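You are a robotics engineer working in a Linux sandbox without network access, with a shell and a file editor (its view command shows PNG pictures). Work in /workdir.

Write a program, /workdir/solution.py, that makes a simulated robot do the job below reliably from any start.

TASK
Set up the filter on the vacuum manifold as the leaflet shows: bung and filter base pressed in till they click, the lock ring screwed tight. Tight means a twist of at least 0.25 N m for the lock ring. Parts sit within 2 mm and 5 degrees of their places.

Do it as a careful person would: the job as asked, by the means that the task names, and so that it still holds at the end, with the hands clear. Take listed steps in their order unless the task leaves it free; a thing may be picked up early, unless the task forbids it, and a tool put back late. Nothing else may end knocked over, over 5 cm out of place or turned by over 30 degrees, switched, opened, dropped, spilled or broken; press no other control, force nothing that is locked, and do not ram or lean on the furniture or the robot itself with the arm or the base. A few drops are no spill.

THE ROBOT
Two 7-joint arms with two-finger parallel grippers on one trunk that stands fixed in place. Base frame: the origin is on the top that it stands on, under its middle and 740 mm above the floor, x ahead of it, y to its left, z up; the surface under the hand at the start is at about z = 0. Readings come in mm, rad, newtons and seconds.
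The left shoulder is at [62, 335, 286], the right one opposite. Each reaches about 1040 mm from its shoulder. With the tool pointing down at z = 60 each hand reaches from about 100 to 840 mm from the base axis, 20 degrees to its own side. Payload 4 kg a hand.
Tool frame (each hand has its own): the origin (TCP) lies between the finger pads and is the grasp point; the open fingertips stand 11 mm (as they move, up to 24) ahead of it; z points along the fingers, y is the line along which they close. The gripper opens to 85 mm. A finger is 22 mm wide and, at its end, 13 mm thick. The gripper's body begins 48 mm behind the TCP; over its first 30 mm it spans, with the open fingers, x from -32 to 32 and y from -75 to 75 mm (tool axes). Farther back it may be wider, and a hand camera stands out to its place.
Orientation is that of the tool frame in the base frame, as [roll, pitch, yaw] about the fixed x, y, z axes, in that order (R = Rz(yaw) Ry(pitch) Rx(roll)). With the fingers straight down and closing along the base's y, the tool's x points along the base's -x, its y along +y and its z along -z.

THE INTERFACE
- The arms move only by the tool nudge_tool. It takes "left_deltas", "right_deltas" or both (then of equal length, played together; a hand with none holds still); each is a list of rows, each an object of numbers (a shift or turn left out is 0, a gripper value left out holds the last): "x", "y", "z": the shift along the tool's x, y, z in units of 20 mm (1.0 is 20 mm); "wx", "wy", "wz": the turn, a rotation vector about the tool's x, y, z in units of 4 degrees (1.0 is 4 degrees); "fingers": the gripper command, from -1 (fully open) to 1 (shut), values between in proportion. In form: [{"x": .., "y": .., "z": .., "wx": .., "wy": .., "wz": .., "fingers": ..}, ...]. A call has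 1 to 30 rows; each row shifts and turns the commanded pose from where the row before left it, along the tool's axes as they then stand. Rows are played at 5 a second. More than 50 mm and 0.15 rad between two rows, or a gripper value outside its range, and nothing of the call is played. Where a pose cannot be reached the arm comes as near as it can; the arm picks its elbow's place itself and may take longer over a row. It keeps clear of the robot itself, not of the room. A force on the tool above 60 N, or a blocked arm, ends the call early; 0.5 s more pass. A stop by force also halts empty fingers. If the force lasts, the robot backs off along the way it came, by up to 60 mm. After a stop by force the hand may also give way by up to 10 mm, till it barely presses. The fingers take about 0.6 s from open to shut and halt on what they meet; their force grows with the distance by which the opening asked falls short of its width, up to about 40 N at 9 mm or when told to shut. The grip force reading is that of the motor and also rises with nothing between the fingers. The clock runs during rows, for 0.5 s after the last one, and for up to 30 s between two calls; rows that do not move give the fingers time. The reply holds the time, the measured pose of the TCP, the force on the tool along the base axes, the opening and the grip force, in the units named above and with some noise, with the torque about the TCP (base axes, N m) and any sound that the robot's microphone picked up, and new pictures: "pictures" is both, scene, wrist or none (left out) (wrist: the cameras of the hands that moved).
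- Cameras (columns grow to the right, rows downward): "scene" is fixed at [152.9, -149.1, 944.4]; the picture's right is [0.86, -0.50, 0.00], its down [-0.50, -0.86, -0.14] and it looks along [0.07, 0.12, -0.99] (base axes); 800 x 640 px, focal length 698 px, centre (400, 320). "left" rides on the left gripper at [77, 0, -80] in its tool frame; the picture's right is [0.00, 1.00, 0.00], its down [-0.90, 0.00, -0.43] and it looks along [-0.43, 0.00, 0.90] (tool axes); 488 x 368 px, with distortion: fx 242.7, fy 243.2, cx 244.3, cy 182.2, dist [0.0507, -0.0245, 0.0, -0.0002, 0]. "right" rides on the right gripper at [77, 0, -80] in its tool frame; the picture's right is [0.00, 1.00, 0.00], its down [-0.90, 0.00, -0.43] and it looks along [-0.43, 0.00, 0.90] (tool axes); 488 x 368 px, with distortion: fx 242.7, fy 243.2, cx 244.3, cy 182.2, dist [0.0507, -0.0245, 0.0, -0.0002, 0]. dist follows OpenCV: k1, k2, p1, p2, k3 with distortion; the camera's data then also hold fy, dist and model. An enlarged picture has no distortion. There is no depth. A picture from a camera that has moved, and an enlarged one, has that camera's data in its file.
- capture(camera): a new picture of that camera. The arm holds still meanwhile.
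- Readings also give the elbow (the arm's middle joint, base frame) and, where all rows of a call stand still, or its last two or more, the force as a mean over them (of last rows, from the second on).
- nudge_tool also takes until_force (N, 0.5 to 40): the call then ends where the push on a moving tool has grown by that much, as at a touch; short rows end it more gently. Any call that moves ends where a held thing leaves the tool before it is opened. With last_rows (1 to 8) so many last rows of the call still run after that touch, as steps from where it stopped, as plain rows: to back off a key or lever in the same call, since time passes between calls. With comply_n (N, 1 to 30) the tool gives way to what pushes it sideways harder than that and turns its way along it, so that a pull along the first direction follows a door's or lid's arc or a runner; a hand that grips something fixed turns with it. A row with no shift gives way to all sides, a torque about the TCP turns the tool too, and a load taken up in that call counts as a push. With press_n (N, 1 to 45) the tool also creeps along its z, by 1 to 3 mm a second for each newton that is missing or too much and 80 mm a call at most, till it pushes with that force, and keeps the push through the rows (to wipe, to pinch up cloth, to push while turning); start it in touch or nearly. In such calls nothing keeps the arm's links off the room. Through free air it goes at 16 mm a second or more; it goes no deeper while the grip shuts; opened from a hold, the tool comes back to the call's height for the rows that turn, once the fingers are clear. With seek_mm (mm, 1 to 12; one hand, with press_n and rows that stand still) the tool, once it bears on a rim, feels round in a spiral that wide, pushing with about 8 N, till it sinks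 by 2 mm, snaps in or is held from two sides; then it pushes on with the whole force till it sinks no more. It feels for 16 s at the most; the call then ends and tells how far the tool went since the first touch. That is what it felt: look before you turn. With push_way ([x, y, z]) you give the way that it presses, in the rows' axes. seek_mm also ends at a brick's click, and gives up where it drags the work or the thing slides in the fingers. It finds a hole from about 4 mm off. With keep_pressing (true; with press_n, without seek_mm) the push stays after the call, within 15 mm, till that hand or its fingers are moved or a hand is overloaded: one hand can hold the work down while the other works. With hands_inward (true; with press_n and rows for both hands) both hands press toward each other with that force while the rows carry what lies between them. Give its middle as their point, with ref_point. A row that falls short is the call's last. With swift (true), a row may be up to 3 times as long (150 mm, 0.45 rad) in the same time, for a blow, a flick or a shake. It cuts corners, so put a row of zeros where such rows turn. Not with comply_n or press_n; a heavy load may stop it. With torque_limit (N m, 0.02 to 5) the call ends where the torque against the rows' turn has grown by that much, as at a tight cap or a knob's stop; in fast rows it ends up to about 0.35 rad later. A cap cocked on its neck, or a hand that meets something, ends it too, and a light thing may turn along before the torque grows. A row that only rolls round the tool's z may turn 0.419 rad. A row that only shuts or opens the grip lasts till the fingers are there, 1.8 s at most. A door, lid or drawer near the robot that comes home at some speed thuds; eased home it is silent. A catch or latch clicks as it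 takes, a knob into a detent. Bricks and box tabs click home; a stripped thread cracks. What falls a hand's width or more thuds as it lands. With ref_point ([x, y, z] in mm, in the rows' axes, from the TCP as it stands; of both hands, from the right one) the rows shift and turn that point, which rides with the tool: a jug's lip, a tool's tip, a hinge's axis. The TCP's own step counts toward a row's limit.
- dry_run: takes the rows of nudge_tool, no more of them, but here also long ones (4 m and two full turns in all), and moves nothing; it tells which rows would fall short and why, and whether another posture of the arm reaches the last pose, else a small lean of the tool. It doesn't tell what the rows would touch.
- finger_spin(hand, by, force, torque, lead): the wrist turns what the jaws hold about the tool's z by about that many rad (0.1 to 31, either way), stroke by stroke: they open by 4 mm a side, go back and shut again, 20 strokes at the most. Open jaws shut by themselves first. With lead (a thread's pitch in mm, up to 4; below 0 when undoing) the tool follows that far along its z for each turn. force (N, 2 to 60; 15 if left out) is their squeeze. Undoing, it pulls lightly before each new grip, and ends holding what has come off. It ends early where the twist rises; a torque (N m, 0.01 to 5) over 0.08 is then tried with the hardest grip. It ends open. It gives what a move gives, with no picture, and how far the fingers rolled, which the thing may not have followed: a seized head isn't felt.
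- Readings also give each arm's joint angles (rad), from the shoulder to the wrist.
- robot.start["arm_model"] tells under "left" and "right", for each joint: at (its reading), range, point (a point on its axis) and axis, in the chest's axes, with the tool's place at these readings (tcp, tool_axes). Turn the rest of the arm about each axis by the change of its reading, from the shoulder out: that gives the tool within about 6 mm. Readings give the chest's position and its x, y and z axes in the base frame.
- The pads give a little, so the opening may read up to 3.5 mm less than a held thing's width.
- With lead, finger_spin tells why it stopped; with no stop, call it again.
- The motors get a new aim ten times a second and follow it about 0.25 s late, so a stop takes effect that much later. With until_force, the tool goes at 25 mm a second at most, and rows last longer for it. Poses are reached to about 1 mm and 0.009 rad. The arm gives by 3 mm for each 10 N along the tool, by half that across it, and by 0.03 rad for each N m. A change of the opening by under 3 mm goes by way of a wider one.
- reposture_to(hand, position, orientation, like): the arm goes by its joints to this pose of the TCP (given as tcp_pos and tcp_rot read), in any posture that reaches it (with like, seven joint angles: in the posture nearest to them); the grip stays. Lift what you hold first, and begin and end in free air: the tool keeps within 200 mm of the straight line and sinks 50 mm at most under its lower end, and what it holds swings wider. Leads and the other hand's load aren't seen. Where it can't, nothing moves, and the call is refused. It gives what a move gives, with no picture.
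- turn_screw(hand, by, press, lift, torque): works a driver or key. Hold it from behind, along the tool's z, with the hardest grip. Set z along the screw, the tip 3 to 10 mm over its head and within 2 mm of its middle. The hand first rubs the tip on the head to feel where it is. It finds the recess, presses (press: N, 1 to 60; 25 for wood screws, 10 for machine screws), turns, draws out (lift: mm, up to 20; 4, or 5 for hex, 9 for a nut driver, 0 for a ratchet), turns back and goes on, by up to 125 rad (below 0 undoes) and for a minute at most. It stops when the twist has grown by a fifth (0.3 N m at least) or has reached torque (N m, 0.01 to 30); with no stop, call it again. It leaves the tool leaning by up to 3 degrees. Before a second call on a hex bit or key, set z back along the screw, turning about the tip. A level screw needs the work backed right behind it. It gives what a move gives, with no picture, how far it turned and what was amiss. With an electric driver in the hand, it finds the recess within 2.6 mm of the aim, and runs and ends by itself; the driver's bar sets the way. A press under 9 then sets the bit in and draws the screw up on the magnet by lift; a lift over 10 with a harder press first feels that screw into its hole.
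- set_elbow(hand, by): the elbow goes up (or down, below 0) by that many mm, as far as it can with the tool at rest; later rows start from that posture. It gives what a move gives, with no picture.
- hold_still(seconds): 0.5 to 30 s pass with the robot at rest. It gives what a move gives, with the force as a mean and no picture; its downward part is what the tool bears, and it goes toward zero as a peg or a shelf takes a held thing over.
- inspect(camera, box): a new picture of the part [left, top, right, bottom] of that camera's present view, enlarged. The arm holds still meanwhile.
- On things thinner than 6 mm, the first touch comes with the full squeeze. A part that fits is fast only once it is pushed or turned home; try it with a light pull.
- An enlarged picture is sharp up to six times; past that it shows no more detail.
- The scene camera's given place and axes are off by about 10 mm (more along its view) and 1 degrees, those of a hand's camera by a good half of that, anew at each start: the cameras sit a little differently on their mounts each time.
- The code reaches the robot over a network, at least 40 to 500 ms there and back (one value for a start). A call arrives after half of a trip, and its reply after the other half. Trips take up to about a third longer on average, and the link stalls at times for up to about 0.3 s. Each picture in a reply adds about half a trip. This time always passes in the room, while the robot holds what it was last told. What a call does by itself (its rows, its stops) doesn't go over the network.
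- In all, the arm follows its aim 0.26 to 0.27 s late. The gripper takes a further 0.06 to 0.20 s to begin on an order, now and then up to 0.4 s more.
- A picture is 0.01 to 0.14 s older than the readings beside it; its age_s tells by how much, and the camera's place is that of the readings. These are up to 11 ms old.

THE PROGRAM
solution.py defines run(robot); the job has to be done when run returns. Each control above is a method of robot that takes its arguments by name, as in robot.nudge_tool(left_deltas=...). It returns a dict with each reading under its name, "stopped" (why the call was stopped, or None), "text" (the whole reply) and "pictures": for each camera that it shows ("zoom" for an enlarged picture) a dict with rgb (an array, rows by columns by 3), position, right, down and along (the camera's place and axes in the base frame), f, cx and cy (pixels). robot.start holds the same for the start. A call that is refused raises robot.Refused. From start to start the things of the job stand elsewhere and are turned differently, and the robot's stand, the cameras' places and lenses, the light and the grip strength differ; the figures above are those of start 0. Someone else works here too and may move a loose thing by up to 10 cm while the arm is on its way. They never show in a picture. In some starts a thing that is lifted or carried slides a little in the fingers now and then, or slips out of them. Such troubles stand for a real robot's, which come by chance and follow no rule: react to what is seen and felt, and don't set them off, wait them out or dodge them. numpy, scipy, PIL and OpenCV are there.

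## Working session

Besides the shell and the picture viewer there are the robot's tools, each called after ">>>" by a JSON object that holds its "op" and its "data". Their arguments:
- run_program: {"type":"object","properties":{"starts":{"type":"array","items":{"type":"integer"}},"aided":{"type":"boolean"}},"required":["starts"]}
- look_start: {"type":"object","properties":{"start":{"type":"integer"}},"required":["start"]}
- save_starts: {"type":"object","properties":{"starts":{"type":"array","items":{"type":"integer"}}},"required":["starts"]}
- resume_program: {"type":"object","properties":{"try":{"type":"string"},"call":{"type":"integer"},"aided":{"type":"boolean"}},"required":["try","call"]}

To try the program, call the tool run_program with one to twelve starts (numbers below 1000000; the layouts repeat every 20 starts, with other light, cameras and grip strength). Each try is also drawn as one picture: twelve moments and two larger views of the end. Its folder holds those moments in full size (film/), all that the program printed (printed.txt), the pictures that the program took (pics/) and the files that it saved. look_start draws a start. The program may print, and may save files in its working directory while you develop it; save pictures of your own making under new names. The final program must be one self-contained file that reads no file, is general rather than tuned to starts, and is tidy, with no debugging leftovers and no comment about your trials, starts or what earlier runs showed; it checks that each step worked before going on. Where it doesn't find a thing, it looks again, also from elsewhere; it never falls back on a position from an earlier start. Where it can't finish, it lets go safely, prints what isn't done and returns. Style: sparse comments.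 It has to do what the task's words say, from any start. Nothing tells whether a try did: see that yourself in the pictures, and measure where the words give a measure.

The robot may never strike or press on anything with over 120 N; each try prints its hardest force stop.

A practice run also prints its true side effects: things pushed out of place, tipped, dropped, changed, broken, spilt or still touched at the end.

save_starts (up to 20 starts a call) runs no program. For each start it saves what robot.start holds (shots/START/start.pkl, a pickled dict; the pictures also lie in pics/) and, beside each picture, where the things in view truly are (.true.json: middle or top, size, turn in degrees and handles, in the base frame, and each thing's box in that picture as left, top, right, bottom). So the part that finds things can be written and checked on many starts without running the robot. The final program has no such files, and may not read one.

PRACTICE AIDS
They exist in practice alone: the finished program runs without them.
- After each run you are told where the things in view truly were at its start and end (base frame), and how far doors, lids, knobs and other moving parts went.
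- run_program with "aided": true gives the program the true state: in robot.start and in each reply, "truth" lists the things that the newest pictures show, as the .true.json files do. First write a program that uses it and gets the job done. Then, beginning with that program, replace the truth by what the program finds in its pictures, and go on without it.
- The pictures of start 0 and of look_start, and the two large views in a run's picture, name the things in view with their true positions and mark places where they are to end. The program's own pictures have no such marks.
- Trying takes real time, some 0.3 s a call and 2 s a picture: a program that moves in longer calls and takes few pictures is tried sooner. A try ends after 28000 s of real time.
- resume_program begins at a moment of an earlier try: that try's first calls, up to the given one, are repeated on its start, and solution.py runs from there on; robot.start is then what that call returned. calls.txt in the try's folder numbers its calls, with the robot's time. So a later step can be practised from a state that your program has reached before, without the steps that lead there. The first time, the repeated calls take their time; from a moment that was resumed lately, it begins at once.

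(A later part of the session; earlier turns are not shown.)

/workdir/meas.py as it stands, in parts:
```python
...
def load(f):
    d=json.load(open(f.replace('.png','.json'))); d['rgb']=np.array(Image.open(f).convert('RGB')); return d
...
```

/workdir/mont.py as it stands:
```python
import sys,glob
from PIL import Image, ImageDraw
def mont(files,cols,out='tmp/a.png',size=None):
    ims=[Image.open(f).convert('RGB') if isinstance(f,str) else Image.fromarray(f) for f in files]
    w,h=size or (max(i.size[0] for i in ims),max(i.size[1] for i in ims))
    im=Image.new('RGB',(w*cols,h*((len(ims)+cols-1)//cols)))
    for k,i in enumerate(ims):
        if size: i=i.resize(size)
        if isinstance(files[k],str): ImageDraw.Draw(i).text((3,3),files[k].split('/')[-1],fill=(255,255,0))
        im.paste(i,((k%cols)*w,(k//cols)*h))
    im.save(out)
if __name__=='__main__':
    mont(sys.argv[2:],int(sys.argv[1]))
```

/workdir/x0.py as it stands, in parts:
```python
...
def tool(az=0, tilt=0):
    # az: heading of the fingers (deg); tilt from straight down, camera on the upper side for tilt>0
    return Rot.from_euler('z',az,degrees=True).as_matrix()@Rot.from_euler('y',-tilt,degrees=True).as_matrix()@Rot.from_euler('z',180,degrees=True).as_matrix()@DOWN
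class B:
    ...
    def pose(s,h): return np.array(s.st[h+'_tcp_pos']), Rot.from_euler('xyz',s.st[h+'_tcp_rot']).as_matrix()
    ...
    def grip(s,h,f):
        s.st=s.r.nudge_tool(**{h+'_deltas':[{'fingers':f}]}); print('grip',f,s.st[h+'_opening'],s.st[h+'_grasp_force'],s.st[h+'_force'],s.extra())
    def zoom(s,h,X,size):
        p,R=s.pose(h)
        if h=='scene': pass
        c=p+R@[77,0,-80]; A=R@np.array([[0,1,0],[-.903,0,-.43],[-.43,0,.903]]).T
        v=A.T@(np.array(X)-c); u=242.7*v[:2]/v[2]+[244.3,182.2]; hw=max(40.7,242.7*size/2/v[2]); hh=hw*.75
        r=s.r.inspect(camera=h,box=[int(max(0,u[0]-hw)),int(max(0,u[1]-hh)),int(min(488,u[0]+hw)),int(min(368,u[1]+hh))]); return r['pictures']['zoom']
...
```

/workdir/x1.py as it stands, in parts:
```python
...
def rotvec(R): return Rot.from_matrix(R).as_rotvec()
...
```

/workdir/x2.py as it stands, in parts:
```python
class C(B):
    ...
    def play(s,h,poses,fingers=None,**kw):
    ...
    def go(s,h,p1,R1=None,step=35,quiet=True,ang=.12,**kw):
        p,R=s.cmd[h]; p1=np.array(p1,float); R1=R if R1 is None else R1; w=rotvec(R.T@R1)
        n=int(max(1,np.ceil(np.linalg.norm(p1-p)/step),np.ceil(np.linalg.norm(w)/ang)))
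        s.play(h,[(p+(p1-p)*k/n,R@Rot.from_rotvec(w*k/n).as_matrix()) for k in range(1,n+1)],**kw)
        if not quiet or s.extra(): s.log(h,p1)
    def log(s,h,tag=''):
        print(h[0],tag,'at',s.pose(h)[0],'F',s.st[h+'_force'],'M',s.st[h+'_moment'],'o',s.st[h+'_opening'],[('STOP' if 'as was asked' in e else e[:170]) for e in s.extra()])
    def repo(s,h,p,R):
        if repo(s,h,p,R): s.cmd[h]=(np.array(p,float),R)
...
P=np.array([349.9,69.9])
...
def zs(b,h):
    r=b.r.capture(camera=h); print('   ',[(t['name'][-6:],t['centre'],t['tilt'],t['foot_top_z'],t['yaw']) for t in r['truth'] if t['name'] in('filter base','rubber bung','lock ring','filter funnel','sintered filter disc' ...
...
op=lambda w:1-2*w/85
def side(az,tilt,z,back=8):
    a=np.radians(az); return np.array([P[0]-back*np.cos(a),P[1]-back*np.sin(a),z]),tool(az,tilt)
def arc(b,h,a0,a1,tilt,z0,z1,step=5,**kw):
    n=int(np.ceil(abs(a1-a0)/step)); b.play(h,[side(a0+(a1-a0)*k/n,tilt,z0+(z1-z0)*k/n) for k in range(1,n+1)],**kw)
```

>>> {"op": "resume_program", "data": {"try": "019_start36", "call": 43, "aided": true}}

```text
start 36: the program ran to its end; ended at 94 s after 12 calls; force stops 0; side effects: mf holder is still touched; picture: runs/023_start36/film.png
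truly, at the start (base frame, mm): sintered filter disc middle [312.0, -151.0, 42.0], turned -64.0 degrees; filter funnel middle [344.0, 217.0, 43.0], turned -66.0 degrees; rubber bung middle [208.0, 183.0, 15.0], turned -78.0 degrees; filter base middle [246.0, 10.0, 36.0], turned -27.0 degrees; lock ring middle [428.0, 13.0, 11.0], turned 68.0 degrees; filter parts stand middle [343.0, -136.0, 19.0], turned -64.0 degrees; clear case cover middle [422.0, 465.0, 52.0], turned -90.0 degrees; test vial middle [295.0, 420.0, 31.0], turned -90.0 degrees; filter leaflet middle [588.0, 73.0, 133.0], turned -91.0 degrees; black vial cap middle [235.0, 420.0, 7.0], turned -90.0 degrees; test vial middle [295.0, 490.0, 31.0], turned -90.0 degrees; black vial cap middle [235.0, 490.0, 7.0], turned -90.0 degrees; test vial middle [295.0, 560.0, 31.0], turned -90.0 degrees
truly, at the end (base frame, mm): sintered filter disc middle [312.0, -151.0, 42.0], turned -64.0 degrees; filter funnel middle [344.0, 217.0, 43.0], turned -66.0 degrees; rubber bung middle [350.0, 70.0, 63.0], turned -78.0 degrees; filter base middle [350.0, 70.0, 90.0], turned -28.0 degrees; lock ring middle [428.0, 13.0, 11.0], turned 68.0 degrees; filter leaflet middle [588.0, 73.0, 133.0], turned -91.0 degrees; filter parts stand middle [343.0, -136.0, 19.0], turned -64.0 degrees; clear case cover middle [422.0, 465.0, 52.0], turned -90.0 degrees; test vial middle [295.0, 420.0, 31.0], turned -90.0 degrees; test vial middle [295.0, 490.0, 31.0], turned -90.0 degrees; test vial middle [295.0, 560.0, 31.0], turned -90.0 degrees; black vial cap middle [235.0, 420.0, 7.0], turned -90.0 degrees; black vial cap middle [235.0, 490.0, 7.0], turned -90.0 degrees; black vial cap middle [235.0, 560.0, 7.0], turned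 -90.0 degrees; test kit case middle [350.0, 740.0, 16.0], turned -90.0 degrees
r start at [350.2  70.2 164.5] F [0.4, 0.3, 0.0] M [0.03, -0.01, 0.0] o 26.9 0.0 ['taken']
repo right [349.9  69.9 240. ] dt 2.8 err [0.2 0.1 0.5] q [ 0.94  0.49  0.    1.43 -0.    1.22  0.63] dq [-0.02 -0.   -0.03  0.    0.01 -0.01 -0.01] []
r setf at [350.5  70.2 149.9] F [-1.19, 0.15, 2.24] M [-0.01, 0.09, 0.02] o 27.0 0.7 []
r setf at [350.3  70.3 149.9] F [0.16, -0.45, 4.29] M [-0.08, 0.06, -0.04] o 27.0 0.4 []
r setf at [350.3  70.3 149.9] F [0.1, -0.45, 4.41] M [-0.02, 0.04, 0.0] o 27.0 0.5 []
r setf at [350.3  70.1 150. ] F [0.07, 0.18, 5.68] M [-0.04, 0.01, -0.01] o 27.0 0.8 []
r setf at [350.3  70.1 149.9] F [-0.27, 0.04, 7.07] M [-0.05, 0.08, 0.0] o 27.0 0.5 []
r setf at [350.3  70.2 149.9] F [-0.58, -0.72, 9.05] M [-0.07, 0.09, 0.0] o 27.0 0.4 []
r setf at [350.3  70.2 149.9] F [-0.72, -0.27, 10.99] M [-0.07, 0.11, -0.02] o 27.0 0.8 []
r setf at [350.3  70.2 149.9] F [-0.94, -1.25, 12.69] M [-0.15, 0.1, -0.03] o 27.0 1.0 []
r setf at [350.1  70.1 149.8] F [-0.08, -0.03, 13.7] M [-0.07, 0.15, -0.01] o 27.0 0.8 ['heard: pop']
```

```bash
cd /workdir; R=$(ls -d runs/* | tail -1); cat $R/printed.txt | cut -c1-200 | head -30
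```

```text
r start at [350.2  70.2 164.5] F [0.4, 0.3, 0.0] M [0.03, -0.01, 0.0] o 26.9 0.0 ['taken']
repo right [349.9  69.9 240. ] dt 2.8 err [0.2 0.1 0.5] q [ 0.94  0.49  0.    1.43 -0.    1.22  0.63] dq [-0.02 -0.   -0.03  0.    0.01 -0.01 -0.01] []
r setf at [350.5  70.2 149.9] F [-1.19, 0.15, 2.24] M [-0.01, 0.09, 0.02] o 27.0 0.7 []
r setf at [350.3  70.3 149.9] F [0.16, -0.45, 4.29] M [-0.08, 0.06, -0.04] o 27.0 0.4 []
r setf at [350.3  70.3 149.9] F [0.1, -0.45, 4.41] M [-0.02, 0.04, 0.0] o 27.0 0.5 []
r setf at [350.3  70.1 150. ] F [0.07, 0.18, 5.68] M [-0.04, 0.01, -0.01] o 27.0 0.8 []
r setf at [350.3  70.1 149.9] F [-0.27, 0.04, 7.07] M [-0.05, 0.08, 0.0] o 27.0 0.5 []
r setf at [350.3  70.2 149.9] F [-0.58, -0.72, 9.05] M [-0.07, 0.09, 0.0] o 27.0 0.4 []
r setf at [350.3  70.2 149.9] F [-0.72, -0.27, 10.99] M [-0.07, 0.11, -0.02] o 27.0 0.8 []
r setf at [350.3  70.2 149.9] F [-0.94, -1.25, 12.69] M [-0.15, 0.1, -0.03] o 27.0 1.0 []
r setf at [350.1  70.1 149.8] F [-0.08, -0.03, 13.7] M [-0.07, 0.15, -0.01] o 27.0 0.8 ['heard: pop']
```

```bash
cd /workdir; cat > e1.py <<'E'
def run(robot):
    b=C(robot); h='right'; g='left'
    b.repo(h,[400,-20,280],tool(135,0)); b.go(h,*side(135,65,280,60),fingers=op(75)); b.log(h,'free')
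    for s in range(3):
        b.play(h,[side(a,65,280,60) for a in range(130,89,-5)]); b.play(h,[side(a,65,280,60) for a in range(95,136,5)]); b.log(h,'drift'); print('   ',b.pose(h)[0]-b.cmd[h][0],np.degrees(rotvec(b.pose(h)[1]@b.cmd[h][1].T)))
    b.repo(g,[350,220,300],tool(-80,0)); b.go(g,*side(-80,78,230,110),fingers=op(70)); b.go(g,*side(-80,78,115,80)); b.go(g,*side(-80,78,96,8),step=10); b.log(g,'at base'); print(b.st['left_joint angles'])
    b.grip(g,1); b.log(g,'grip'); zs(b,g)
    b.repo(h,[400,-20,280],tool(135,0)); b.go(h,*side(135,65,240,90),fingers=op(75)); b.go(h,*side(135,65,165,60)); b.go(h,*side(135,65,141),step=10); b.log(h,'at ring'); zs(b,h)
    z=141
    for s in range(30):
        b.grip(h,op(50))
        arc(b,h,135,90,65,z,z-.4,torque_limit=.3); z-=.4; b.log(h,s); print('     L',b.st['left_force'],b.st['left_moment'])
        if b.st['stopped']: break
        b.grip(h,op(66))
        if s%4==3: zs(b,h)
        b.cmd[h]=b.pose(h); arc(b,h,90,135,65,z,z,step=7.5)
    zs(b,h); b.zoom(h,[*P,125],100); b.zoom(g,[*P,115],100)
E
cat x0.py x1.py x2.py e1.py > solution.py
```

```text
(no output)
```

>>> {"op": "resume_program", "data": {"try": "021_start36", "call": 99, "aided": true}}

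```text
start 36: the program ran to its end; ended at 405 s after 126 calls; force stops 0; side effects: mf holder is still touched; mf ring is still touched; picture: runs/024_start36/film.png
truly, at the start (base frame, mm): sintered filter disc middle [312.0, -151.0, 42.0], turned -64.0 degrees; filter funnel middle [344.0, 217.0, 43.0], turned -66.0 degrees; rubber bung middle [208.0, 183.0, 15.0], turned -78.0 degrees; filter base middle [246.0, 10.0, 36.0], turned -27.0 degrees; lock ring middle [428.0, 13.0, 11.0], turned 68.0 degrees; filter parts stand middle [343.0, -136.0, 19.0], turned -64.0 degrees; clear case cover middle [422.0, 465.0, 52.0], turned -90.0 degrees; test vial middle [295.0, 420.0, 31.0], turned -90.0 degrees; filter leaflet middle [588.0, 73.0, 133.0], turned -91.0 degrees; black vial cap middle [235.0, 420.0, 7.0], turned -90.0 degrees; test vial middle [295.0, 490.0, 31.0], turned -90.0 degrees; black vial cap middle [235.0, 490.0, 7.0], turned -90.0 degrees; test vial middle [295.0, 560.0, 31.0], turned -90.0 degrees
truly, at the end (base frame, mm): sintered filter disc middle [349.0, 77.0, 127.0], turned -69.0 degrees; filter funnel middle [349.0, 80.0, 170.0], turned -71.0 degrees; rubber bung middle [350.0, 70.0, 64.0], turned -81.0 degrees; filter base middle [349.0, 73.0, 91.0], turned -32.0 degrees; lock ring middle [349.0, 76.0, 127.0], turned 56.0 degrees; filter parts stand middle [343.0, -136.0, 19.0], turned -64.0 degrees; filter leaflet middle [588.0, 73.0, 133.0], turned -91.0 degrees; test vial middle [295.0, 420.0, 31.0], turned -90.0 degrees; black vial cap middle [235.0, 420.0, 7.0], turned -90.0 degrees; clear case cover middle [422.0, 465.0, 52.0], turned -90.0 degrees; test vial middle [295.0, 490.0, 31.0], turned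 -90.0 degrees; black vial cap middle [235.0, 490.0, 7.0], turned -90.0 degrees
o 57.0 28.2 []
     L [0.8, 8.4, 4.3] [-0.26, 0.37, 0.03]
grip -0.5529411764705883 66.2 0.0 [0.6, 0.6, -0.5] []
grip -0.17647058823529416 56.9 28.2 [5.4, -4.6, 2.1] []
r 19 at [350.2  62.  132.9] F [-0.4, -9.2, 1.7] M [0.12, -0.59, 0.02] o 56.9 28.0 []
     L [1.0, 8.2, 3.6] [-0.27, 0.52, 0.0]
grip -0.5529411764705883 65.9 0.0 [-0.2, 0.3, 0.5] []
    [('r disc', [349.0, 74.0, 127.0], 3, [122.0, 132.0], -66.0), ('funnel', [349.0, 76.0, 169.0], 3, [125.0, 214.0], -68.0), ('r bung', [350.0, 70.0, 64.0], 3, [48.0, 80.0], -79.0), ('r base', [350.0, 72.0, 91.0], 3, [53.0, 129.0], -28.0), ('k ring', [349.0, 74.0, 128.0], 3, [115.0, 141.0], -102.0)]
grip -0.17647058823529416 56.8 28.3 [4.7, -4.4, 3.5] []
r 20 at [350.3  61.6 132.2] F [0.4, -9.6, 3.1] M [-0.11, -0.57, 0.08] o 56.8 28.0 []
     L [1.0, 7.6, 4.4] [-0.07, 0.54, -0.02]
grip -0.5529411764705883 65.8 0.2 [-0.7, -0.9, -0.6] []
grip -0.17647058823529416 57.3 28.4 [4.5, -4.0, 3.7] []
r 21 at [350.2  62.6 132.7] F [0.6, -8.4, 1.8] M [-0.04, -0.57, 0.09] o 56.9 27.9 []
     L [2.1, 8.9, 3.6] [-0.18, 0.48, -0.08]
grip -0.5529411764705883 65.9 0.0 [0.1, -0.1, 0.2] []
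grip -0.17647058823529416 57.3 28.1 [5.0, -5.5, 2.5] []
r 22 at [350.3  62.  131.6] F [1.4, -9.1, 2.4] M [-0.05, -0.64, 0.06] o 56.9 28.3 []
     L [1.2, 7.0, 3.3] [-0.2, 0.47, -0.07]
grip -0.5529411764705883 66.4 0.1 [0.3, -0.2, -0.2] []
grip -0.17647058823529416 57.5 28.4 [5.0, -6.6, 3.4] []
r 23 at [350.4  61.8 131.6] F [0.2, -9.0, 1.7] M [-0.02, -0.7, 0.08] o 57.3 28.2 []
     L [1.1, 6.3, 3.6] [-0.14, 0.58, 0.0]
grip -0.5529411764705883 66.6 0.1 [0.0, -0.2, 0.0] []
    [('r disc', [349.0, 75.0, 127.0], 4, [122.0, 132.0], -66.0), ('funnel', [349.0, 78.0, 169.0], 4, [125.0, 214.0], -68.0), ('r bung', [350.0, 70.0, 64.0], 4, [48.0, 80.0], -79.0), ('r base', [350.0, 72.0, 91.0], 4, [53.0, 129.0], -29.0), ('k ring', [349.0, 74.0, 127.0], 4, [114.0, 139.0], 85.0)]
grip -0.17647058823529416 57.9 28.8 [7.9, -6.1, 1.8] []
r 24 at [351.7  63.  131.2] F [-1.8, 1.3, 0.6] M [-0.04, -0.03, -0.37] o 57.9 28.4 ['stopped in row 8 (right hand): the torque grew by the amount asked; the commanded pose is now the measured one']
     L [1.1, -1.5, 1.5] [0.03, 0.03, 0.41]
    [('r disc', [349.0, 77.0, 127.0], 5, [121.0, 133.0], -69.0), ('funnel', [349.0, 80.0, 170.0], 5, [125.0, 214.0], -71.0), ('r bung', [350.0, 70.0, 64.0], 5, [48.0, 81.0], -80.0), ('r base', [349.0, 73.0, 91.0], 5, [53.0, 130.0], -31.0), ('k ring', [349.0, 76.0, 127.0], 5, [113.0, 141.0], 56.0)]
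```

```bash
cd /workdir; R=$(ls -d runs/* | tail -1); cat $R/printed.txt | grep -v '^grip -0' | sed 's/.*r base/   base/' | cut -c1-260
```

```text
repo right [400. -20. 280.] dt 8.3 err [ 0.1 -0.3 -0.1] q [ 0.74  0.38  0.    1.46 -0.    1.29  1.62] dq [-0.02  0.   -0.03 -0.    0.01  0.   -0.01] []
r free at [393.4  27.4 280.2] F [0.7, -0.4, 0.9] M [0.0, 0.01, -0.02] o 75.4 0.1 []
r drift at [392.1  28.  280. ] F [0.8, 0.6, -0.2] M [-0.02, -0.02, -0.03] o 75.4 0.2 []
    [-0.23  0.53  0.  ] [-0.11 -0.17 -0.09]
r drift at [392.6  27.1 279.5] F [0.5, 0.2, 0.1] M [0.01, 0.03, 0.01] o 75.4 0.0 []
    [ 0.27 -0.37 -0.5 ] [-0.19 -0.25  0.25]
r drift at [392.7  26.2 279.3] F [-0.3, 0.3, 0.4] M [-0.01, 0.01, 0.0] o 75.4 0.1 []
    [ 0.37 -1.27 -0.7 ] [-0.17 -0.11 -0.04]
repo left [350. 220. 300.] dt 5.6 err [ 0.1 -0.5 -0.1] q [ 1.74 -0.01  1.41  1.89  0.01  1.26  1.06] dq [-0.2   0.02 -0.19 -0.01 -0.01  0.    0.01] []
l at base at [348.3  78.4  94.9] F [0.9, -0.5, -0.9] M [0.01, -0.03, 0.01] o 70.7 0.1 []
[2.077, -1.752, 2.149, 2.463, 0.468, -0.108, 1.651]
grip 1 46.9 28.7 [-0.2, -0.4, 0.2] ['heard: pop']
l grip at [348.5  78.7  94.8] F [0.17, 0.14, 0.06] M [-0.01, -0.01, -0.03] o 46.9 28.7 ['heard: pop']
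   base', [350.0, 70.0, 90.0], 0, [54.0, 126.0], -28.0), ('k ring', [350.0, 70.0, 135.0], 0, [124.0, 145.0], 67.0)]
repo right [400. -20. 280.] dt 3.8 err [-0.4  0.5  0.2] q [ 0.74  0.38  0.    1.46 -0.    1.29  1.62] dq [-0.01  0.   -0.02 -0.    0.01  0.   -0.01] []
r at ring at [355.4  63.9 140.7] F [0.2, -0.3, -0.2] M [-0.01, 0.01, -0.01] o 75.4 0.1 []
   base', [350.0, 70.0, 90.0], 0, [54.0, 126.0], -28.0), ('k ring', [350.0, 70.0, 135.0], 0, [124.0, 145.0], 67.0)]
r 0 at [349.6  60.8 140.5] F [1.1, 0.3, 1.0] M [0.06, -0.01, 0.07] o 57.8 28.3 []
     L [0.6, -1.6, 0.1] [-0.08, -0.04, -0.08]
r 1 at [349.9  62.  140.2] F [-0.8, -1.4, 0.1] M [0.01, 0.01, -0.02] o 57.4 28.4 []
     L [1.5, 1.7, -0.4] [-0.05, 0.01, 0.0]
r 2 at [349.5  61.6 140.1] F [0.2, -0.1, 0.1] M [-0.04, 0.05, -0.01] o 57.5 27.9 []
     L [0.5, 0.4, 0.7] [0.0, -0.05, 0.01]
r 3 at [349.6  61.6 138.9] F [0.8, 0.8, -0.1] M [0.01, 0.03, 0.01] o 57.7 28.2 []
     L [-0.2, 1.5, -0.5] [0.03, -0.02, 0.01]
   base', [350.0, 70.0, 90.0], 0, [54.0, 126.0], -28.0), ('k ring', [350.0, 70.0, 133.0], 0, [123.0, 144.0], -112.0)]
r 4 at [349.9  61.9 139.4] F [-0.5, -1.5, 0.5] M [0.0, 0.03, 0.0] o 57.8 28.2 []
     L [0.2, 2.0, -0.5] [-0.01, 0.0, 0.01]
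r 5 at [350.   60.4 138.5] F [0.3, 2.1, 0.0] M [0.1, 0.09, 0.02] o 57.5 28.0 []
     L [2.2, -0.9, 0.4] [0.03, -0.08, 0.0]
r 6 at [349.8  62.4 137.6] F [-0.3, 0.1, 0.0] M [-0.05, -0.01, -0.01] o 57.4 28.3 []
     L [1.4, 0.1, 0.1] [0.03, 0.01, -0.06]
r 7 at [349.7  61.6 138.6] F [-3.0, -0.5, 0.2] M [0.09, 0.09, 0.07] o 57.9 28.0 []
     L [1.3, 0.8, 1.5] [-0.18, -0.04, 0.02]
   base', [350.0, 70.0, 90.0], 0, [54.0, 126.0], -28.0), ('k ring', [350.0, 70.0, 132.0], 0, [121.0, 142.0], 67.0)]
r 8 at [349.3  61.3 137.9] F [0.8, 0.3, 0.6] M [0.05, 0.04, -0.03] o 57.6 28.2 []
     L [-0.8, 1.2, 0.6] [0.01, -0.1, 0.03]
r 9 at [350.1  61.8 137.6] F [-2.8, -0.1, 0.4] M [0.01, 0.0, 0.03] o 57.7 27.8 []
     L [2.8, 0.3, 0.6] [-0.03, 0.02, 0.04]
r 10 at [349.4  61.1 135.9] F [1.2, -1.7, 0.0] M [-0.04, -0.11, -0.03] o 57.4 28.3 []
     L [-0.3, 0.4, 0.2] [-0.03, -0.01, 0.02]
r 11 at [350.1  61.4 136.4] F [-2.2, -0.1, 0.5] M [-0.02, 0.04, 0.05] o 57.9 28.3 []
     L [2.7, 0.5, 0.5] [0.02, 0.0, 0.0]
   base', [350.0, 70.0, 90.0], 0, [54.0, 126.0], -28.0), ('k ring', [350.0, 70.0, 130.0], 0, [120.0, 141.0], -113.0)]
r 12 at [349.2  61.9 136.2] F [2.0, -0.7, -0.7] M [0.04, -0.09, 0.0] o 57.3 28.4 []
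     L [0.4, 0.8, 0.6] [-0.03, -0.1, -0.01]
r 13 at [349.7  60.7 136.2] F [-0.4, -3.0, 2.7] M [0.02, 0.01, -0.02] o 57.4 28.4 []
     L [0.7, 2.5, -0.1] [-0.01, -0.01, -0.01]
r 14 at [349.9  61.  136.1] F [-0.4, -2.3, 4.3] M [0.02, -0.21, -0.02] o 57.9 28.5 []
     L [1.5, 3.1, -0.4] [0.01, 0.13, 0.03]
r 15 at [350.4  60.5 134.4] F [-1.5, -8.7, 2.5] M [-0.22, -0.11, 0.02] o 57.4 28.7 []
     L [0.6, 5.2, 1.2] [-0.15, 0.27, 0.0]
   base', [350.0, 70.0, 90.0], 1, [54.0, 127.0], -28.0), ('k ring', [350.0, 71.0, 129.0], 1, [118.0, 140.0], 68.0)]
r 16 at [350.3  62.1 135.1] F [-3.4, -9.9, 5.0] M [-0.13, -0.27, 0.08] o 57.4 28.5 []
     L [2.0, 6.0, 3.2] [-0.2, 0.4, 0.0]
r 17 at [350.5  61.7 133.4] F [-0.9, -9.4, 2.1] M [-0.02, -0.41, 0.06] o 57.2 28.1 []
     L [1.4, 7.6, 3.5] [-0.28, 0.42, -0.03]
r 18 at [350.2  62.7 133.6] F [-1.2, -7.8, 2.0] M [0.06, -0.38, 0.06] o 57.0 28.2 []
     L [0.8, 8.4, 4.3] [-0.26, 0.37, 0.03]
r 19 at [350.2  62.  132.9] F [-0.4, -9.2, 1.7] M [0.12, -0.59, 0.02] o 56.9 28.0 []
     L [1.0, 8.2, 3.6] [-0.27, 0.52, 0.0]
   base', [350.0, 72.0, 91.0], 3, [53.0, 129.0], -28.0), ('k ring', [349.0, 74.0, 128.0], 3, [115.0, 141.0], -102.0)]
r 20 at [350.3  61.6 132.2] F [0.4, -9.6, 3.1] M [-0.11, -0.57, 0.08] o 56.8 28.0 []
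     L [1.0, 7.6, 4.4] [-0.07, 0.54, -0.02]
r 21 at [350.2  62.6 132.7] F [0.6, -8.4, 1.8] M [-0.04, -0.57, 0.09] o 56.9 27.9 []
     L [2.1, 8.9, 3.6] [-0.18, 0.48, -0.08]
r 22 at [350.3  62.  131.6] F [1.4, -9.1, 2.4] M [-0.05, -0.64, 0.06] o 56.9 28.3 []
     L [1.2, 7.0, 3.3] [-0.2, 0.47, -0.07]
r 23 at [350.4  61.8 131.6] F [0.2, -9.0, 1.7] M [-0.02, -0.7, 0.08] o 57.3 28.2 []
     L [1.1, 6.3, 3.6] [-0.14, 0.58, 0.0]
   base', [350.0, 72.0, 91.0], 4, [53.0, 129.0], -29.0), ('k ring', [349.0, 74.0, 127.0], 4, [114.0, 139.0], 85.0)]
r 24 at [351.7  63.  131.2] F [-1.8, 1.3, 0.6] M [-0.04, -0.03, -0.37] o 57.9 28.4 ['stopped in row 8 (right hand): the torque grew by the amount asked; the commanded pose is now the measured one']
     L [1.1, -1.5, 1.5] [0.03, 0.03, 0.41]
   base', [349.0, 73.0, 91.0], 5, [53.0, 130.0], -31.0), ('k ring', [349.0, 76.0, 127.0], 5, [113.0, 141.0], 56.0)]
```

```bash
cd /workdir; R=runs/024_start36; ls $R/pics | head -40; grep '^grip -0.17' $R/printed.txt | cut -c26-; python3 mont.py 2 $R/pics/*zoom.png $(ls $R/pics/*right.png | sed -n '4p;5p')
```

```text
130_right.json
130_right.png
147_left.json
147_left.png
153_right.json
153_right.png
172_right.json
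172_right.png
191_right.json
191_right.png
210_right.json
210_right.png
229_right.json
229_right.png
248_right.json
248_right.png
266_right.json
266_right.png
271_right.json
271_right.png
272_zoom.json
272_zoom.png
273_zoom.json
273_zoom.png
 57.8 28.3 [0.1, -0.1, 0.2] []
 57.4 28.3 [-1.4, -2.0, 1.5] []
 57.5 28.2 [0.8, 0.5, 0.4] []
 57.7 28.3 [-0.8, -1.6, 0.9] []
 57.8 28.2 [-0.1, -0.2, 2.4] []
 57.5 27.8 [0.6, 1.4, 0.5] []
 57.4 27.8 [0.1, 0.7, -0.4] []
 57.9 28.3 [-0.2, -2.2, 0.4] []
 57.6 28.2 [0.6, 0.7, 2.2] []
 57.7 28.2 [-0.4, 0.6, 0.3] []
 57.4 28.4 [2.7, 0.5, 0.9] []
 57.9 28.3 [-1.2, -0.1, 0.1] []
 57.3 28.3 [2.2, 0.6, 3.5] []
 57.4 28.3 [0.3, -2.6, 2.1] []
 57.9 27.9 [0.5, -2.8, 3.9] []
 57.4 28.3 [1.9, -7.3, 4.7] []
 57.4 28.5 [2.2, -6.7, 4.0] []
 57.7 28.1 [3.1, -7.7, 2.4] []
 57.0 28.5 [3.3, -7.2, 3.9] []
 56.9 28.2 [5.4, -4.6, 2.1] []
 56.8 28.3 [4.7, -4.4, 3.5] []
 57.3 28.4 [4.5, -4.0, 3.7] []
 57.3 28.1 [5.0, -5.5, 2.5] []
 57.5 28.4 [5.0, -6.6, 3.4] []
 57.9 28.8 [7.9, -6.1, 1.8] []
```

View /workdir/tmp/a.png

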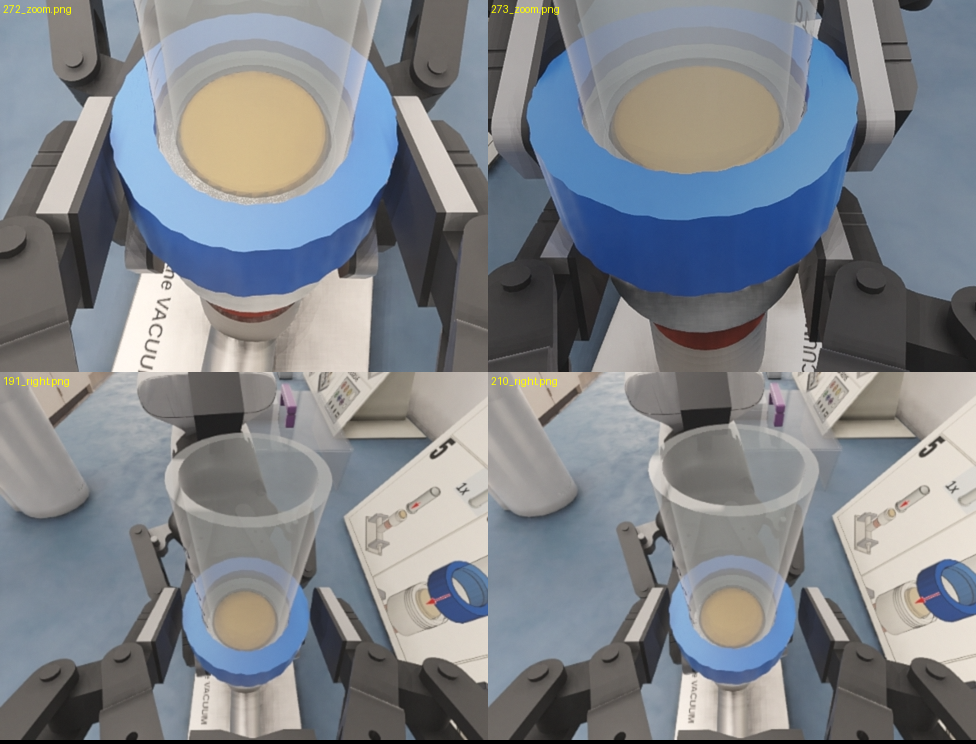

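```bash
cd /workdir; cat >> x2.py <<'E'
def sync(b,h,k=.5):
    p,R=b.cmd[h]; p1,R1=b.pose(h); b.cmd[h]=(p+k*(p1-p),Rot.from_rotvec(k*rotvec(R1@R.T)).as_matrix()@R)
def side(az,tilt,z,back=0):
    a=np.radians(az); return np.array([P[0]-back*np.cos(a),P[1]-back*np.sin(a),z]),tool(az,tilt)
E
cat > e1.py <<'E'
def run(robot):
    b=C(robot); h='right'; g='left'
    b.repo(h,[400,-20,280],tool(135,0))
    b.repo(g,[350,220,300],tool(-70,0)); b.go(g,*side(-70,78,230,110),fingers=op(70)); b.go(g,*side(-70,78,110,80)); b.go(g,*side(-70,78,93),step=10); b.log(g,'at base'); print(b.st['left_joint angles'],b.st['left_elbow'])
    b.grip(g,1); b.log(g,'grip')
    b.go(h,*side(135,65,240,90),fingers=op(75)); b.go(h,*side(135,65,165,60)); b.go(h,*side(135,65,145),step=10); b.log(h,'at ring')
    z=145
    for s in range(30):
        b.grip(h,op(51))
        arc(b,h,135,85,65,z,z-.37,torque_limit=.3); z-=.37; b.log(h,s); print('     L',b.st['left_force'],b.st['left_moment'])
        if b.st['stopped']: break
        b.grip(h,op(65))
        if s%8==7: zs(b,h)
        print('   err',b.pose(h)[0]-b.cmd[h][0],np.degrees(rotvec(b.pose(h)[1]@b.cmd[h][1].T))); sync(b,h); arc(b,h,85,135,65,z,z,step=7.5)
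    zs(b,h)
E
cat x0.py x1.py x2.py e1.py > solution.py
```

```text
(no output)
```

>>> {"op": "resume_program", "data": {"try": "021_start36", "call": 99, "aided": true}}

```text
start 36: the program ran to its end; ended at 415 s after 133 calls; force stops 0; side effects: none; picture: runs/025_start36/film.png
truly, at the start (base frame, mm): sintered filter disc middle [312.0, -151.0, 42.0], turned -64.0 degrees; filter funnel middle [344.0, 217.0, 43.0], turned -66.0 degrees; rubber bung middle [208.0, 183.0, 15.0], turned -78.0 degrees; filter base middle [246.0, 10.0, 36.0], turned -27.0 degrees; lock ring middle [428.0, 13.0, 11.0], turned 68.0 degrees; filter parts stand middle [343.0, -136.0, 19.0], turned -64.0 degrees; clear case cover middle [422.0, 465.0, 52.0], turned -90.0 degrees; test vial middle [295.0, 420.0, 31.0], turned -90.0 degrees; filter leaflet middle [588.0, 73.0, 133.0], turned -91.0 degrees; black vial cap middle [235.0, 420.0, 7.0], turned -90.0 degrees; test vial middle [295.0, 490.0, 31.0], turned -90.0 degrees; black vial cap middle [235.0, 490.0, 7.0], turned -90.0 degrees; test vial middle [295.0, 560.0, 31.0], turned -90.0 degrees
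truly, at the end (base frame, mm): sintered filter disc middle [350.0, 70.0, 126.0], turned 2.0 degrees; filter funnel middle [350.0, 70.0, 169.0], turned 1.0 degrees; filter base middle [350.0, 70.0, 90.0], turned 40.0 degrees; lock ring middle [350.0, 70.0, 131.0], turned 12.0 degrees; filter leaflet middle [588.0, 73.0, 133.0], turned -91.0 degrees; filter parts stand middle [343.0, -136.0, 19.0], turned -64.0 degrees; test vial middle [295.0, 420.0, 31.0], turned -90.0 degrees; black vial cap middle [235.0, 420.0, 7.0], turned -90.0 degrees; clear case cover middle [422.0, 465.0, 52.0], turned -90.0 degrees; test vial middle [295.0, 490.0, 31.0], turned -90.0 degrees; black vial cap middle [235.0, 490.0, 7.0], turned -90.0 degrees; test vial middle [295.0, 560.0, 31.0], turned -90.0 degrees
  0.01] [0.22 0.16 0.08]
grip -0.19999999999999996 57.1 22.1 [-0.4, 0.1, 0.9] []
r 23 at [350.   69.9 137. ] F [0.8, -0.7, 0.5] M [-0.02, -0.03, 0.0] o 57.1 22.5 []
     L [-0.1, 0.5, 0.3] [0.0, -0.02, 0.03]
grip -0.5294117647058822 65.6 0.0 [-0.5, -1.0, 0.1] []
    [('r disc', [350.0, 71.0, 126.0], 0, [122.0, 130.0], 130.0), ('funnel', [350.0, 71.0, 169.0], 0, [126.0, 211.0], 128.0), ('r base', [350.0, 71.0, 90.0], 0, [54.0, 126.0], 168.0), ('k ring', [350.0, 71.0, 132.0], 0, [122.0, 143.0], -49.0)]
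   err [0.1  0.1  0.88] [-0.21 -0.14 -0.26]
grip -0.19999999999999996 57.4 22.3 [1.4, 0.4, 0.8] []
r 24 at [349.7  69.5 136.7] F [-1.5, -0.5, 0.4] M [-0.01, 0.12, 0.04] o 57.4 22.4 []
     L [-0.4, -0.1, 0.7] [0.02, 0.03, -0.02]
grip -0.5294117647058822 65.0 0.0 [0.1, -0.5, -0.8] []
   err [ 0.3  -0.4   0.95] [-0.03 -0.08  0.13]
grip -0.19999999999999996 56.3 17.1 [-0.1, 0.0, 0.7] []
r 25 at [349.7  69.1 136.5] F [-0.5, 0.0, 0.6] M [-0.03, 0.04, -0.02] o 56.3 16.3 []
     L [-0.2, 0.7, -0.4] [0.02, -0.02, -0.03]
grip -0.5294117647058822 64.9 0.0 [0.1, -0.7, 0.0] []
   err [-0.2  -0.8   1.02] [ 0.2  -0.03 -0.05]
grip -0.19999999999999996 57.1 17.2 [-0.6, -0.3, 0.1] []
r 26 at [350.3  70.1 136.2] F [0.1, -1.2, 1.6] M [-0.03, -0.02, 0.01] o 57.1 17.2 []
     L [0.2, 0.2, -0.1] [-0.01, -0.04, 0.01]
grip -0.5294117647058822 65.1 0.2 [-1.6, -0.3, 0.2] []
   err [0.4  0.7  0.29] [ 0.19 -0.2   0.09]
grip -0.19999999999999996 57.2 22.1 [-0.1, 0.0, 0.5] []
r 27 at [349.3  70.3 135.9] F [-0.3, 0.9, 0.0] M [0.04, 0.06, -0.01] o 57.2 22.6 []
     L [-0.7, -0.1, -0.1] [0.02, -0.01, -0.03]
grip -0.5294117647058822 65.2 0.0 [0.5, 0.2, 0.3] []
   err [-0.6   0.4   1.26] [-0.1  -0.2  -0.13]
grip -0.19999999999999996 57.1 22.6 [0.2, 0.5, 1.0] []
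r 28 at [349.9  69.7 135.7] F [-1.3, -0.1, 1.1] M [0.02, 0.19, 0.0] o 57.1 22.2 []
     L [0.2, -0.1, 0.0] [0.03, 0.0, -0.01]
grip -0.5294117647058822 65.8 0.1 [-0.2, -0.2, -0.3] []
   err [ 0.   -0.2   1.33] [-0.02  0.04 -0.  ]
grip -0.19999999999999996 56.6 22.5 [0.1, 0.9, 0.5] []
r 29 at [350.6  69.8 134.3] F [-1.8, 0.8, 0.2] M [0.04, 0.08, 0.04] o 56.6 22.4 []
     L [-0.1, 0.1, 0.4] [0.0, -0.02, -0.01]
grip -0.5294117647058822 65.3 0.0 [-0.9, 0.2, -0.6] []
   err [ 0.6 -0.1  0.3] [ 0.07 -0.21  0.27]
    [('r disc', [350.0, 70.0, 126.0], 0, [122.0, 130.0], 2.0), ('funnel', [350.0, 70.0, 169.0], 0, [126.0, 211.0], 1.0), ('r base', [350.0, 70.0, 90.0], 0, [54.0, 126.0], 40.0), ('k ring', [350.0, 70.0, 131.0], 0, [120.0, 141.0], 12.0)]
```

```bash
cd /workdir; R=$(ls -d runs/* | tail -1); cat $R/printed.txt | grep -v '^grip -0' | sed 's/.*r base/   base/' | cut -c1-200 | head -40; tail -3 $R/calls.txt
```

```text
repo right [400. -20. 280.] dt 8.4 err [ 0.  -0.2  0.1] q [ 0.74  0.38  0.    1.46 -0.    1.29  1.62] dq [-0.02  0.   -0.03 -0.    0.01  0.   -0.01] []
repo left [350. 220. 300.] dt 6.1 err [-0.1  0.1 -0.3] q [ 1.74 -0.01  1.41  1.89  0.01  1.26  0.89] dq [-0.27  0.01 -0.27 -0.01 -0.01  0.    0.01] []
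l [312.28 173.27 230.  ] at [325.1 187.8 252. ] F [-0.6, -0.5, 0.3] M [0.01, 0.01, 0.01] o 70.3 0.1 ['left hand out of reach, approached as far as the arm can: row 9 (row 9: joint 4 at its end (1 is a
l [322.54 145.08 110.  ] at [325.3 188.4 251.6] F [0.1, 0.2, 0.4] M [-0.01, 0.0, 0.01] o 70.3 0.0 ['left hand out of reach, approached as far as the arm can: row 1 (row 1: joint 4 at its end (1 is at 
l [349.9  69.9  93. ] at [333.8 168.5 234.6] F [-0.1, -0.5, 0.0] M [0.04, 0.01, 0.03] o 70.3 0.1 ['left hand out of reach, approached as far as the arm can: row 4 (row 4: joint 4, 6 at its end (1 is a
l at base at [333.8 168.5 234.6] F [-0.1, -0.5, 0.0] M [0.04, 0.01, 0.03] o 70.3 0.1 ['left hand out of reach, approached as far as the arm can: row 4 (row 4: joint 4, 6 at its end (1 is at the should
[2.796, -1.826, -0.014, 2.529, 1.108, 2.049, -0.822] [442.2, 465.8, 177.9]
grip 1 0.1 20.8 [-0.7, -0.1, -0.7] []
l grip at [333.7 168.6 234.5] F [-0.03, 0.11, 0.04] M [0.01, 0.02, 0.01] o 0.1 20.8 []
r at ring at [349.6  69.3 144.8] F [0.0, -0.2, -0.6] M [-0.04, 0.01, -0.01] o 75.6 0.0 []
r 0 at [350.1  69.3 144.7] F [-0.2, -0.1, -0.7] M [-0.03, 0.06, 0.03] o 56.9 22.7 []
     L [0.1, -0.6, 0.9] [0.03, -0.01, -0.01]
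   err [ 0.1  -0.5   0.07] [-0.09 -0.08  0.18]
r 1 at [349.2  70.2 144.7] F [1.7, 0.8, 0.2] M [0.03, -0.07, 0.02] o 57.3 22.1 []
     L [0.3, 0.0, 0.8] [0.02, 0.01, 0.0]
   err [-0.6   0.3   0.64] [ 0.08 -0.09  0.07]
r 2 at [350.6  69.7 144.5] F [1.8, 0.4, 3.6] M [-0.02, -0.14, -0.01] o 56.6 17.0 []
     L [0.4, 0.2, -0.5] [-0.01, -0.01, 0.0]
   err [-0.3  -0.1  -0.59] [ 0.3  -0.21 -0.2 ]
r 3 at [349.3  70.4 145.9] F [0.7, 0.9, -0.2] M [-0.02, 0.02, 0.02] o 56.7 16.8 []
     L [-0.5, 0.8, 0.1] [-0.02, 0.01, 0.01]
   err [-0.5   0.5   2.08] [ 0.07 -0.19  0.09]
r 4 at [350.5  69.4 144.1] F [-0.2, -0.2, 0.1] M [-0.01, 0.07, -0.01] o 57.3 22.7 []
     L [0.5, -0.2, -0.2] [0.01, 0.01, -0.02]
   err [ 0.4  -0.4   0.95] [-0.08  0.05  0.11]
r 5 at [350.5  69.4 143.3] F [0.4, 1.0, 0.1] M [0.04, 0.02, -0.02] o 57.2 22.3 []
     L [0.4, 0.1, -0.2] [-0.02, -0.01, -0.04]
   err [ 0.6  -0.5   0.52] [-0.    0.26 -0.05]
r 6 at [349.6  69.6 142.9] F [-0.3, -1.2, 0.7] M [-0.05, 0.0, -0.02] o 56.8 21.9 []
     L [0.0, -0.8, -0.1] [-0.02, 0.0, 0.04]
   err [-0.4  -0.2   0.49] [-0.08  0.05 -0.  ]
r 7 at [349.9  70.3 142.4] F [0.5, 0.2, -0.2] M [-0.04, -0.08, 0.0] o 56.5 17.5 []
     L [0.5, 0.4, -0.3] [0.0, 0.01, -0.01]
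   base', [350.0, 70.0, 91.0], 0, [55.0, 127.0], 37.0), ('k ring', [350.0, 70.0, 135.0], 0, [124.0, 145.0], 29.0)]
   err [-0.2   0.8   0.26] [ 0.3  -0.16  0.19]
r 8 at [349.8  69.5 142.9] F [0.6, 0.2, -0.4] M [-0.02, 0.0, 0.03] o 56.8 19.7 []
     L [-0.4, -0.3, 1.0] [-0.02, 0.0, 0.03]
   err [-0.1  -0.4   1.23] [-0.2   0.01 -0.05]
r 9 at [350.2  70.9 142.5] F [0.1, -0.3, 1.0] M [-0.01, 0.04, -0.03] o 56.9 22.5 []
     L [-0.1, 0.4, 0.6] [-0.01, -0.01, 0.02]
230 411.8 s nudge_tool
231 414.0 s nudge_tool
232 414.4 s capture
```

```bash
cd /workdir; python3 - <<'E'
import json,glob
from mont import mont
for s in range(20):
    T={}
    for f in glob.glob(f'shots/{s}/pics/*.true.json'):
        for t in json.load(open(f))['things']: T[t['name']]=t
    print(s,[(n.split()[-1],*map(int,T[n]['centre'][:2]),T[n]['tilt']) if n in T else None for n in('rubber bung','filter base','sintered filter disc','filter funnel','lock ring')],T['filter leaflet']['centre'],T['filter leaflet']['yaw'], sorted(set(T)-{'rubber bung','filter base','sintered filter disc','filter funnel','lock ring','filter leaflet','filter parts stand','test vial','black vial cap','clear case cover'}))
mont([glob.glob(f'shots/{s}/pics/*scene.png')[0] for s in (1,2,3,4,5,6,7,8,9)],3,size=(640,512))
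E
```

```text
0 [('bung', 423, -4, 0), ('base', 297, -256, 0), ('disc', 395, -166, 0), ('funnel', 373, 174, 0), ('ring', 219, 44, 0)] [624.0, -30.0, 133.0] -90.0 []
1 [('bung', 252, -29, 0), ('base', 114, 53, 0), ('disc', 296, -148, 0), ('funnel', 393, 241, 0), ('ring', 102, -47, 0)] [575.0, -10.0, 133.0] -82.0 []
2 [('bung', 251, -12, 0), ('base', 270, -150, 0), ('disc', 386, -180, 0), ('funnel', 267, 166, 0), ('ring', 176, 73, 0)] [612.0, -15.0, 133.0] -91.0 []
3 [('bung', 278, 80, 0), ('base', 276, -209, 0), ('disc', 314, -91, 0), ('funnel', 329, 183, 0), ('ring', 176, 92, 0)] [583.0, 88.0, 133.0] -92.0 []
4 [('bung', 384, 95, 0), ('base', 398, 166, 0), ('disc', 283, -16, 0), ('funnel', 122, 208, 0), ('ring', 374, -167, 0)] [563.0, 139.0, 133.0] -92.0 []
5 [('bung', 425, 283, 0), ('base', 302, -65, 180), ('disc', 171, -26, 0), ('funnel', 152, 163, 0), ('ring', 286, 227, 0)] [462.0, -98.0, 133.0] -140.0 ['test kit case']
6 [('bung', 262, 192, 0), ('base', 347, -102, 0), ('disc', 203, -233, 0), ('funnel', 54, 109, 0), ('ring', 346, 44, 0)] [514.0, 8.0, 133.0] -89.0 []
7 [('bung', 212, 5, 0), ('base', 287, 65, 0), ('disc', 297, -131, 0), ('funnel', 257, 187, 0), ('ring', 463, -56, 0)] [620.0, 22.0, 133.0] -92.0 []
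8 [('bung', 318, 202, 0), ('base', 289, 52, 0), ('disc', 346, -113, 0), ('funnel', 438, 57, 0), ('ring', 220, -96, 0)] [598.0, -28.0, 133.0] -85.0 []
9 [('bung', 251, 93, 0), ('base', 405, -132, 0), ('disc', 250, -189, 0), ('funnel', 336, 193, 0), ('ring', 200, -28, 0)] [563.0, -110.0, 133.0] -91.0 []
10 [('bung', 216, -15, 0), ('base', 292, 195, 0), ('disc', 330, -151, 0), ('funnel', 416, 234, 0), ('ring', 448, 51, 0)] [605.0, 80.0, 133.0] -91.0 []
11 [('bung', 208, 187, 0), ('base', 390, 145, 0), ('disc', 351, -192, 0), ('funnel', 465, -71, 0), ('ring', 158, -81, 0)] [625.0, -31.0, 133.0] -91.0 []
12 [('bung', 408, 184, 0), ('base', 171, -47, 0), ('disc', 391, -160, 0), ('funnel', 448, -32, 0), ('ring', 273, -203, 0)] [623.0, -71.0, 133.0] -90.0 []
13 [('bung', 181, 162, 0), ('base', 117, -35, 0), ('disc', 346, -136, 0), ('funnel', 403, 205, 0), ('ring', 210, -22, 0)] [604.0, 95.0, 133.0] -86.0 []
14 [('bung', 231, -42, 0), ('base', 251, 36, 0), ('disc', 402, -129, 0), ('funnel', 177, 64, 0), ('ring', 416, 189, 0)] [624.0, 70.0, 133.0] -90.0 []
15 [('bung', 369, 144, 0), ('base', 266, -106, 0), ('disc', 362, -216, 0), ('funnel', 279, 195, 0), ('ring', 222, 33, 0)] [608.0, 17.0, 133.0] -89.0 []
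16 [('bung', 208, 183, 0), ('base', 246, 10, 0), ('disc', 312, -151, 0), ('funnel', 344, 217, 0), ('ring', 428, 13, 0)] [588.0, 73.0, 133.0] -91.0 []
17 [('bung', 270, 211, 0), ('base', 223, -77, 0), ('disc', 379, -123, 0), ('funnel', 412, 217, 0), ('ring', 129, 81, 0)] [624.0, 70.0, 133.0] -90.0 []
18 [('bung', 192, 190, 0), ('base', 209, 4, 0), ('disc', 392, -142, 0), ('funnel', 323, 218, 0), ('ring', 236, -156, 0)] [615.0, 5.0, 133.0] -88.0 []
19 [('bung', 219, 127, 0), ('base', 395, 105, 0), ('disc', 241, -141, 0), ('funnel', 213, 33, 0), ('ring', 120, 19, 0)] [565.0, -5.0, 133.0] -88.0 []
```

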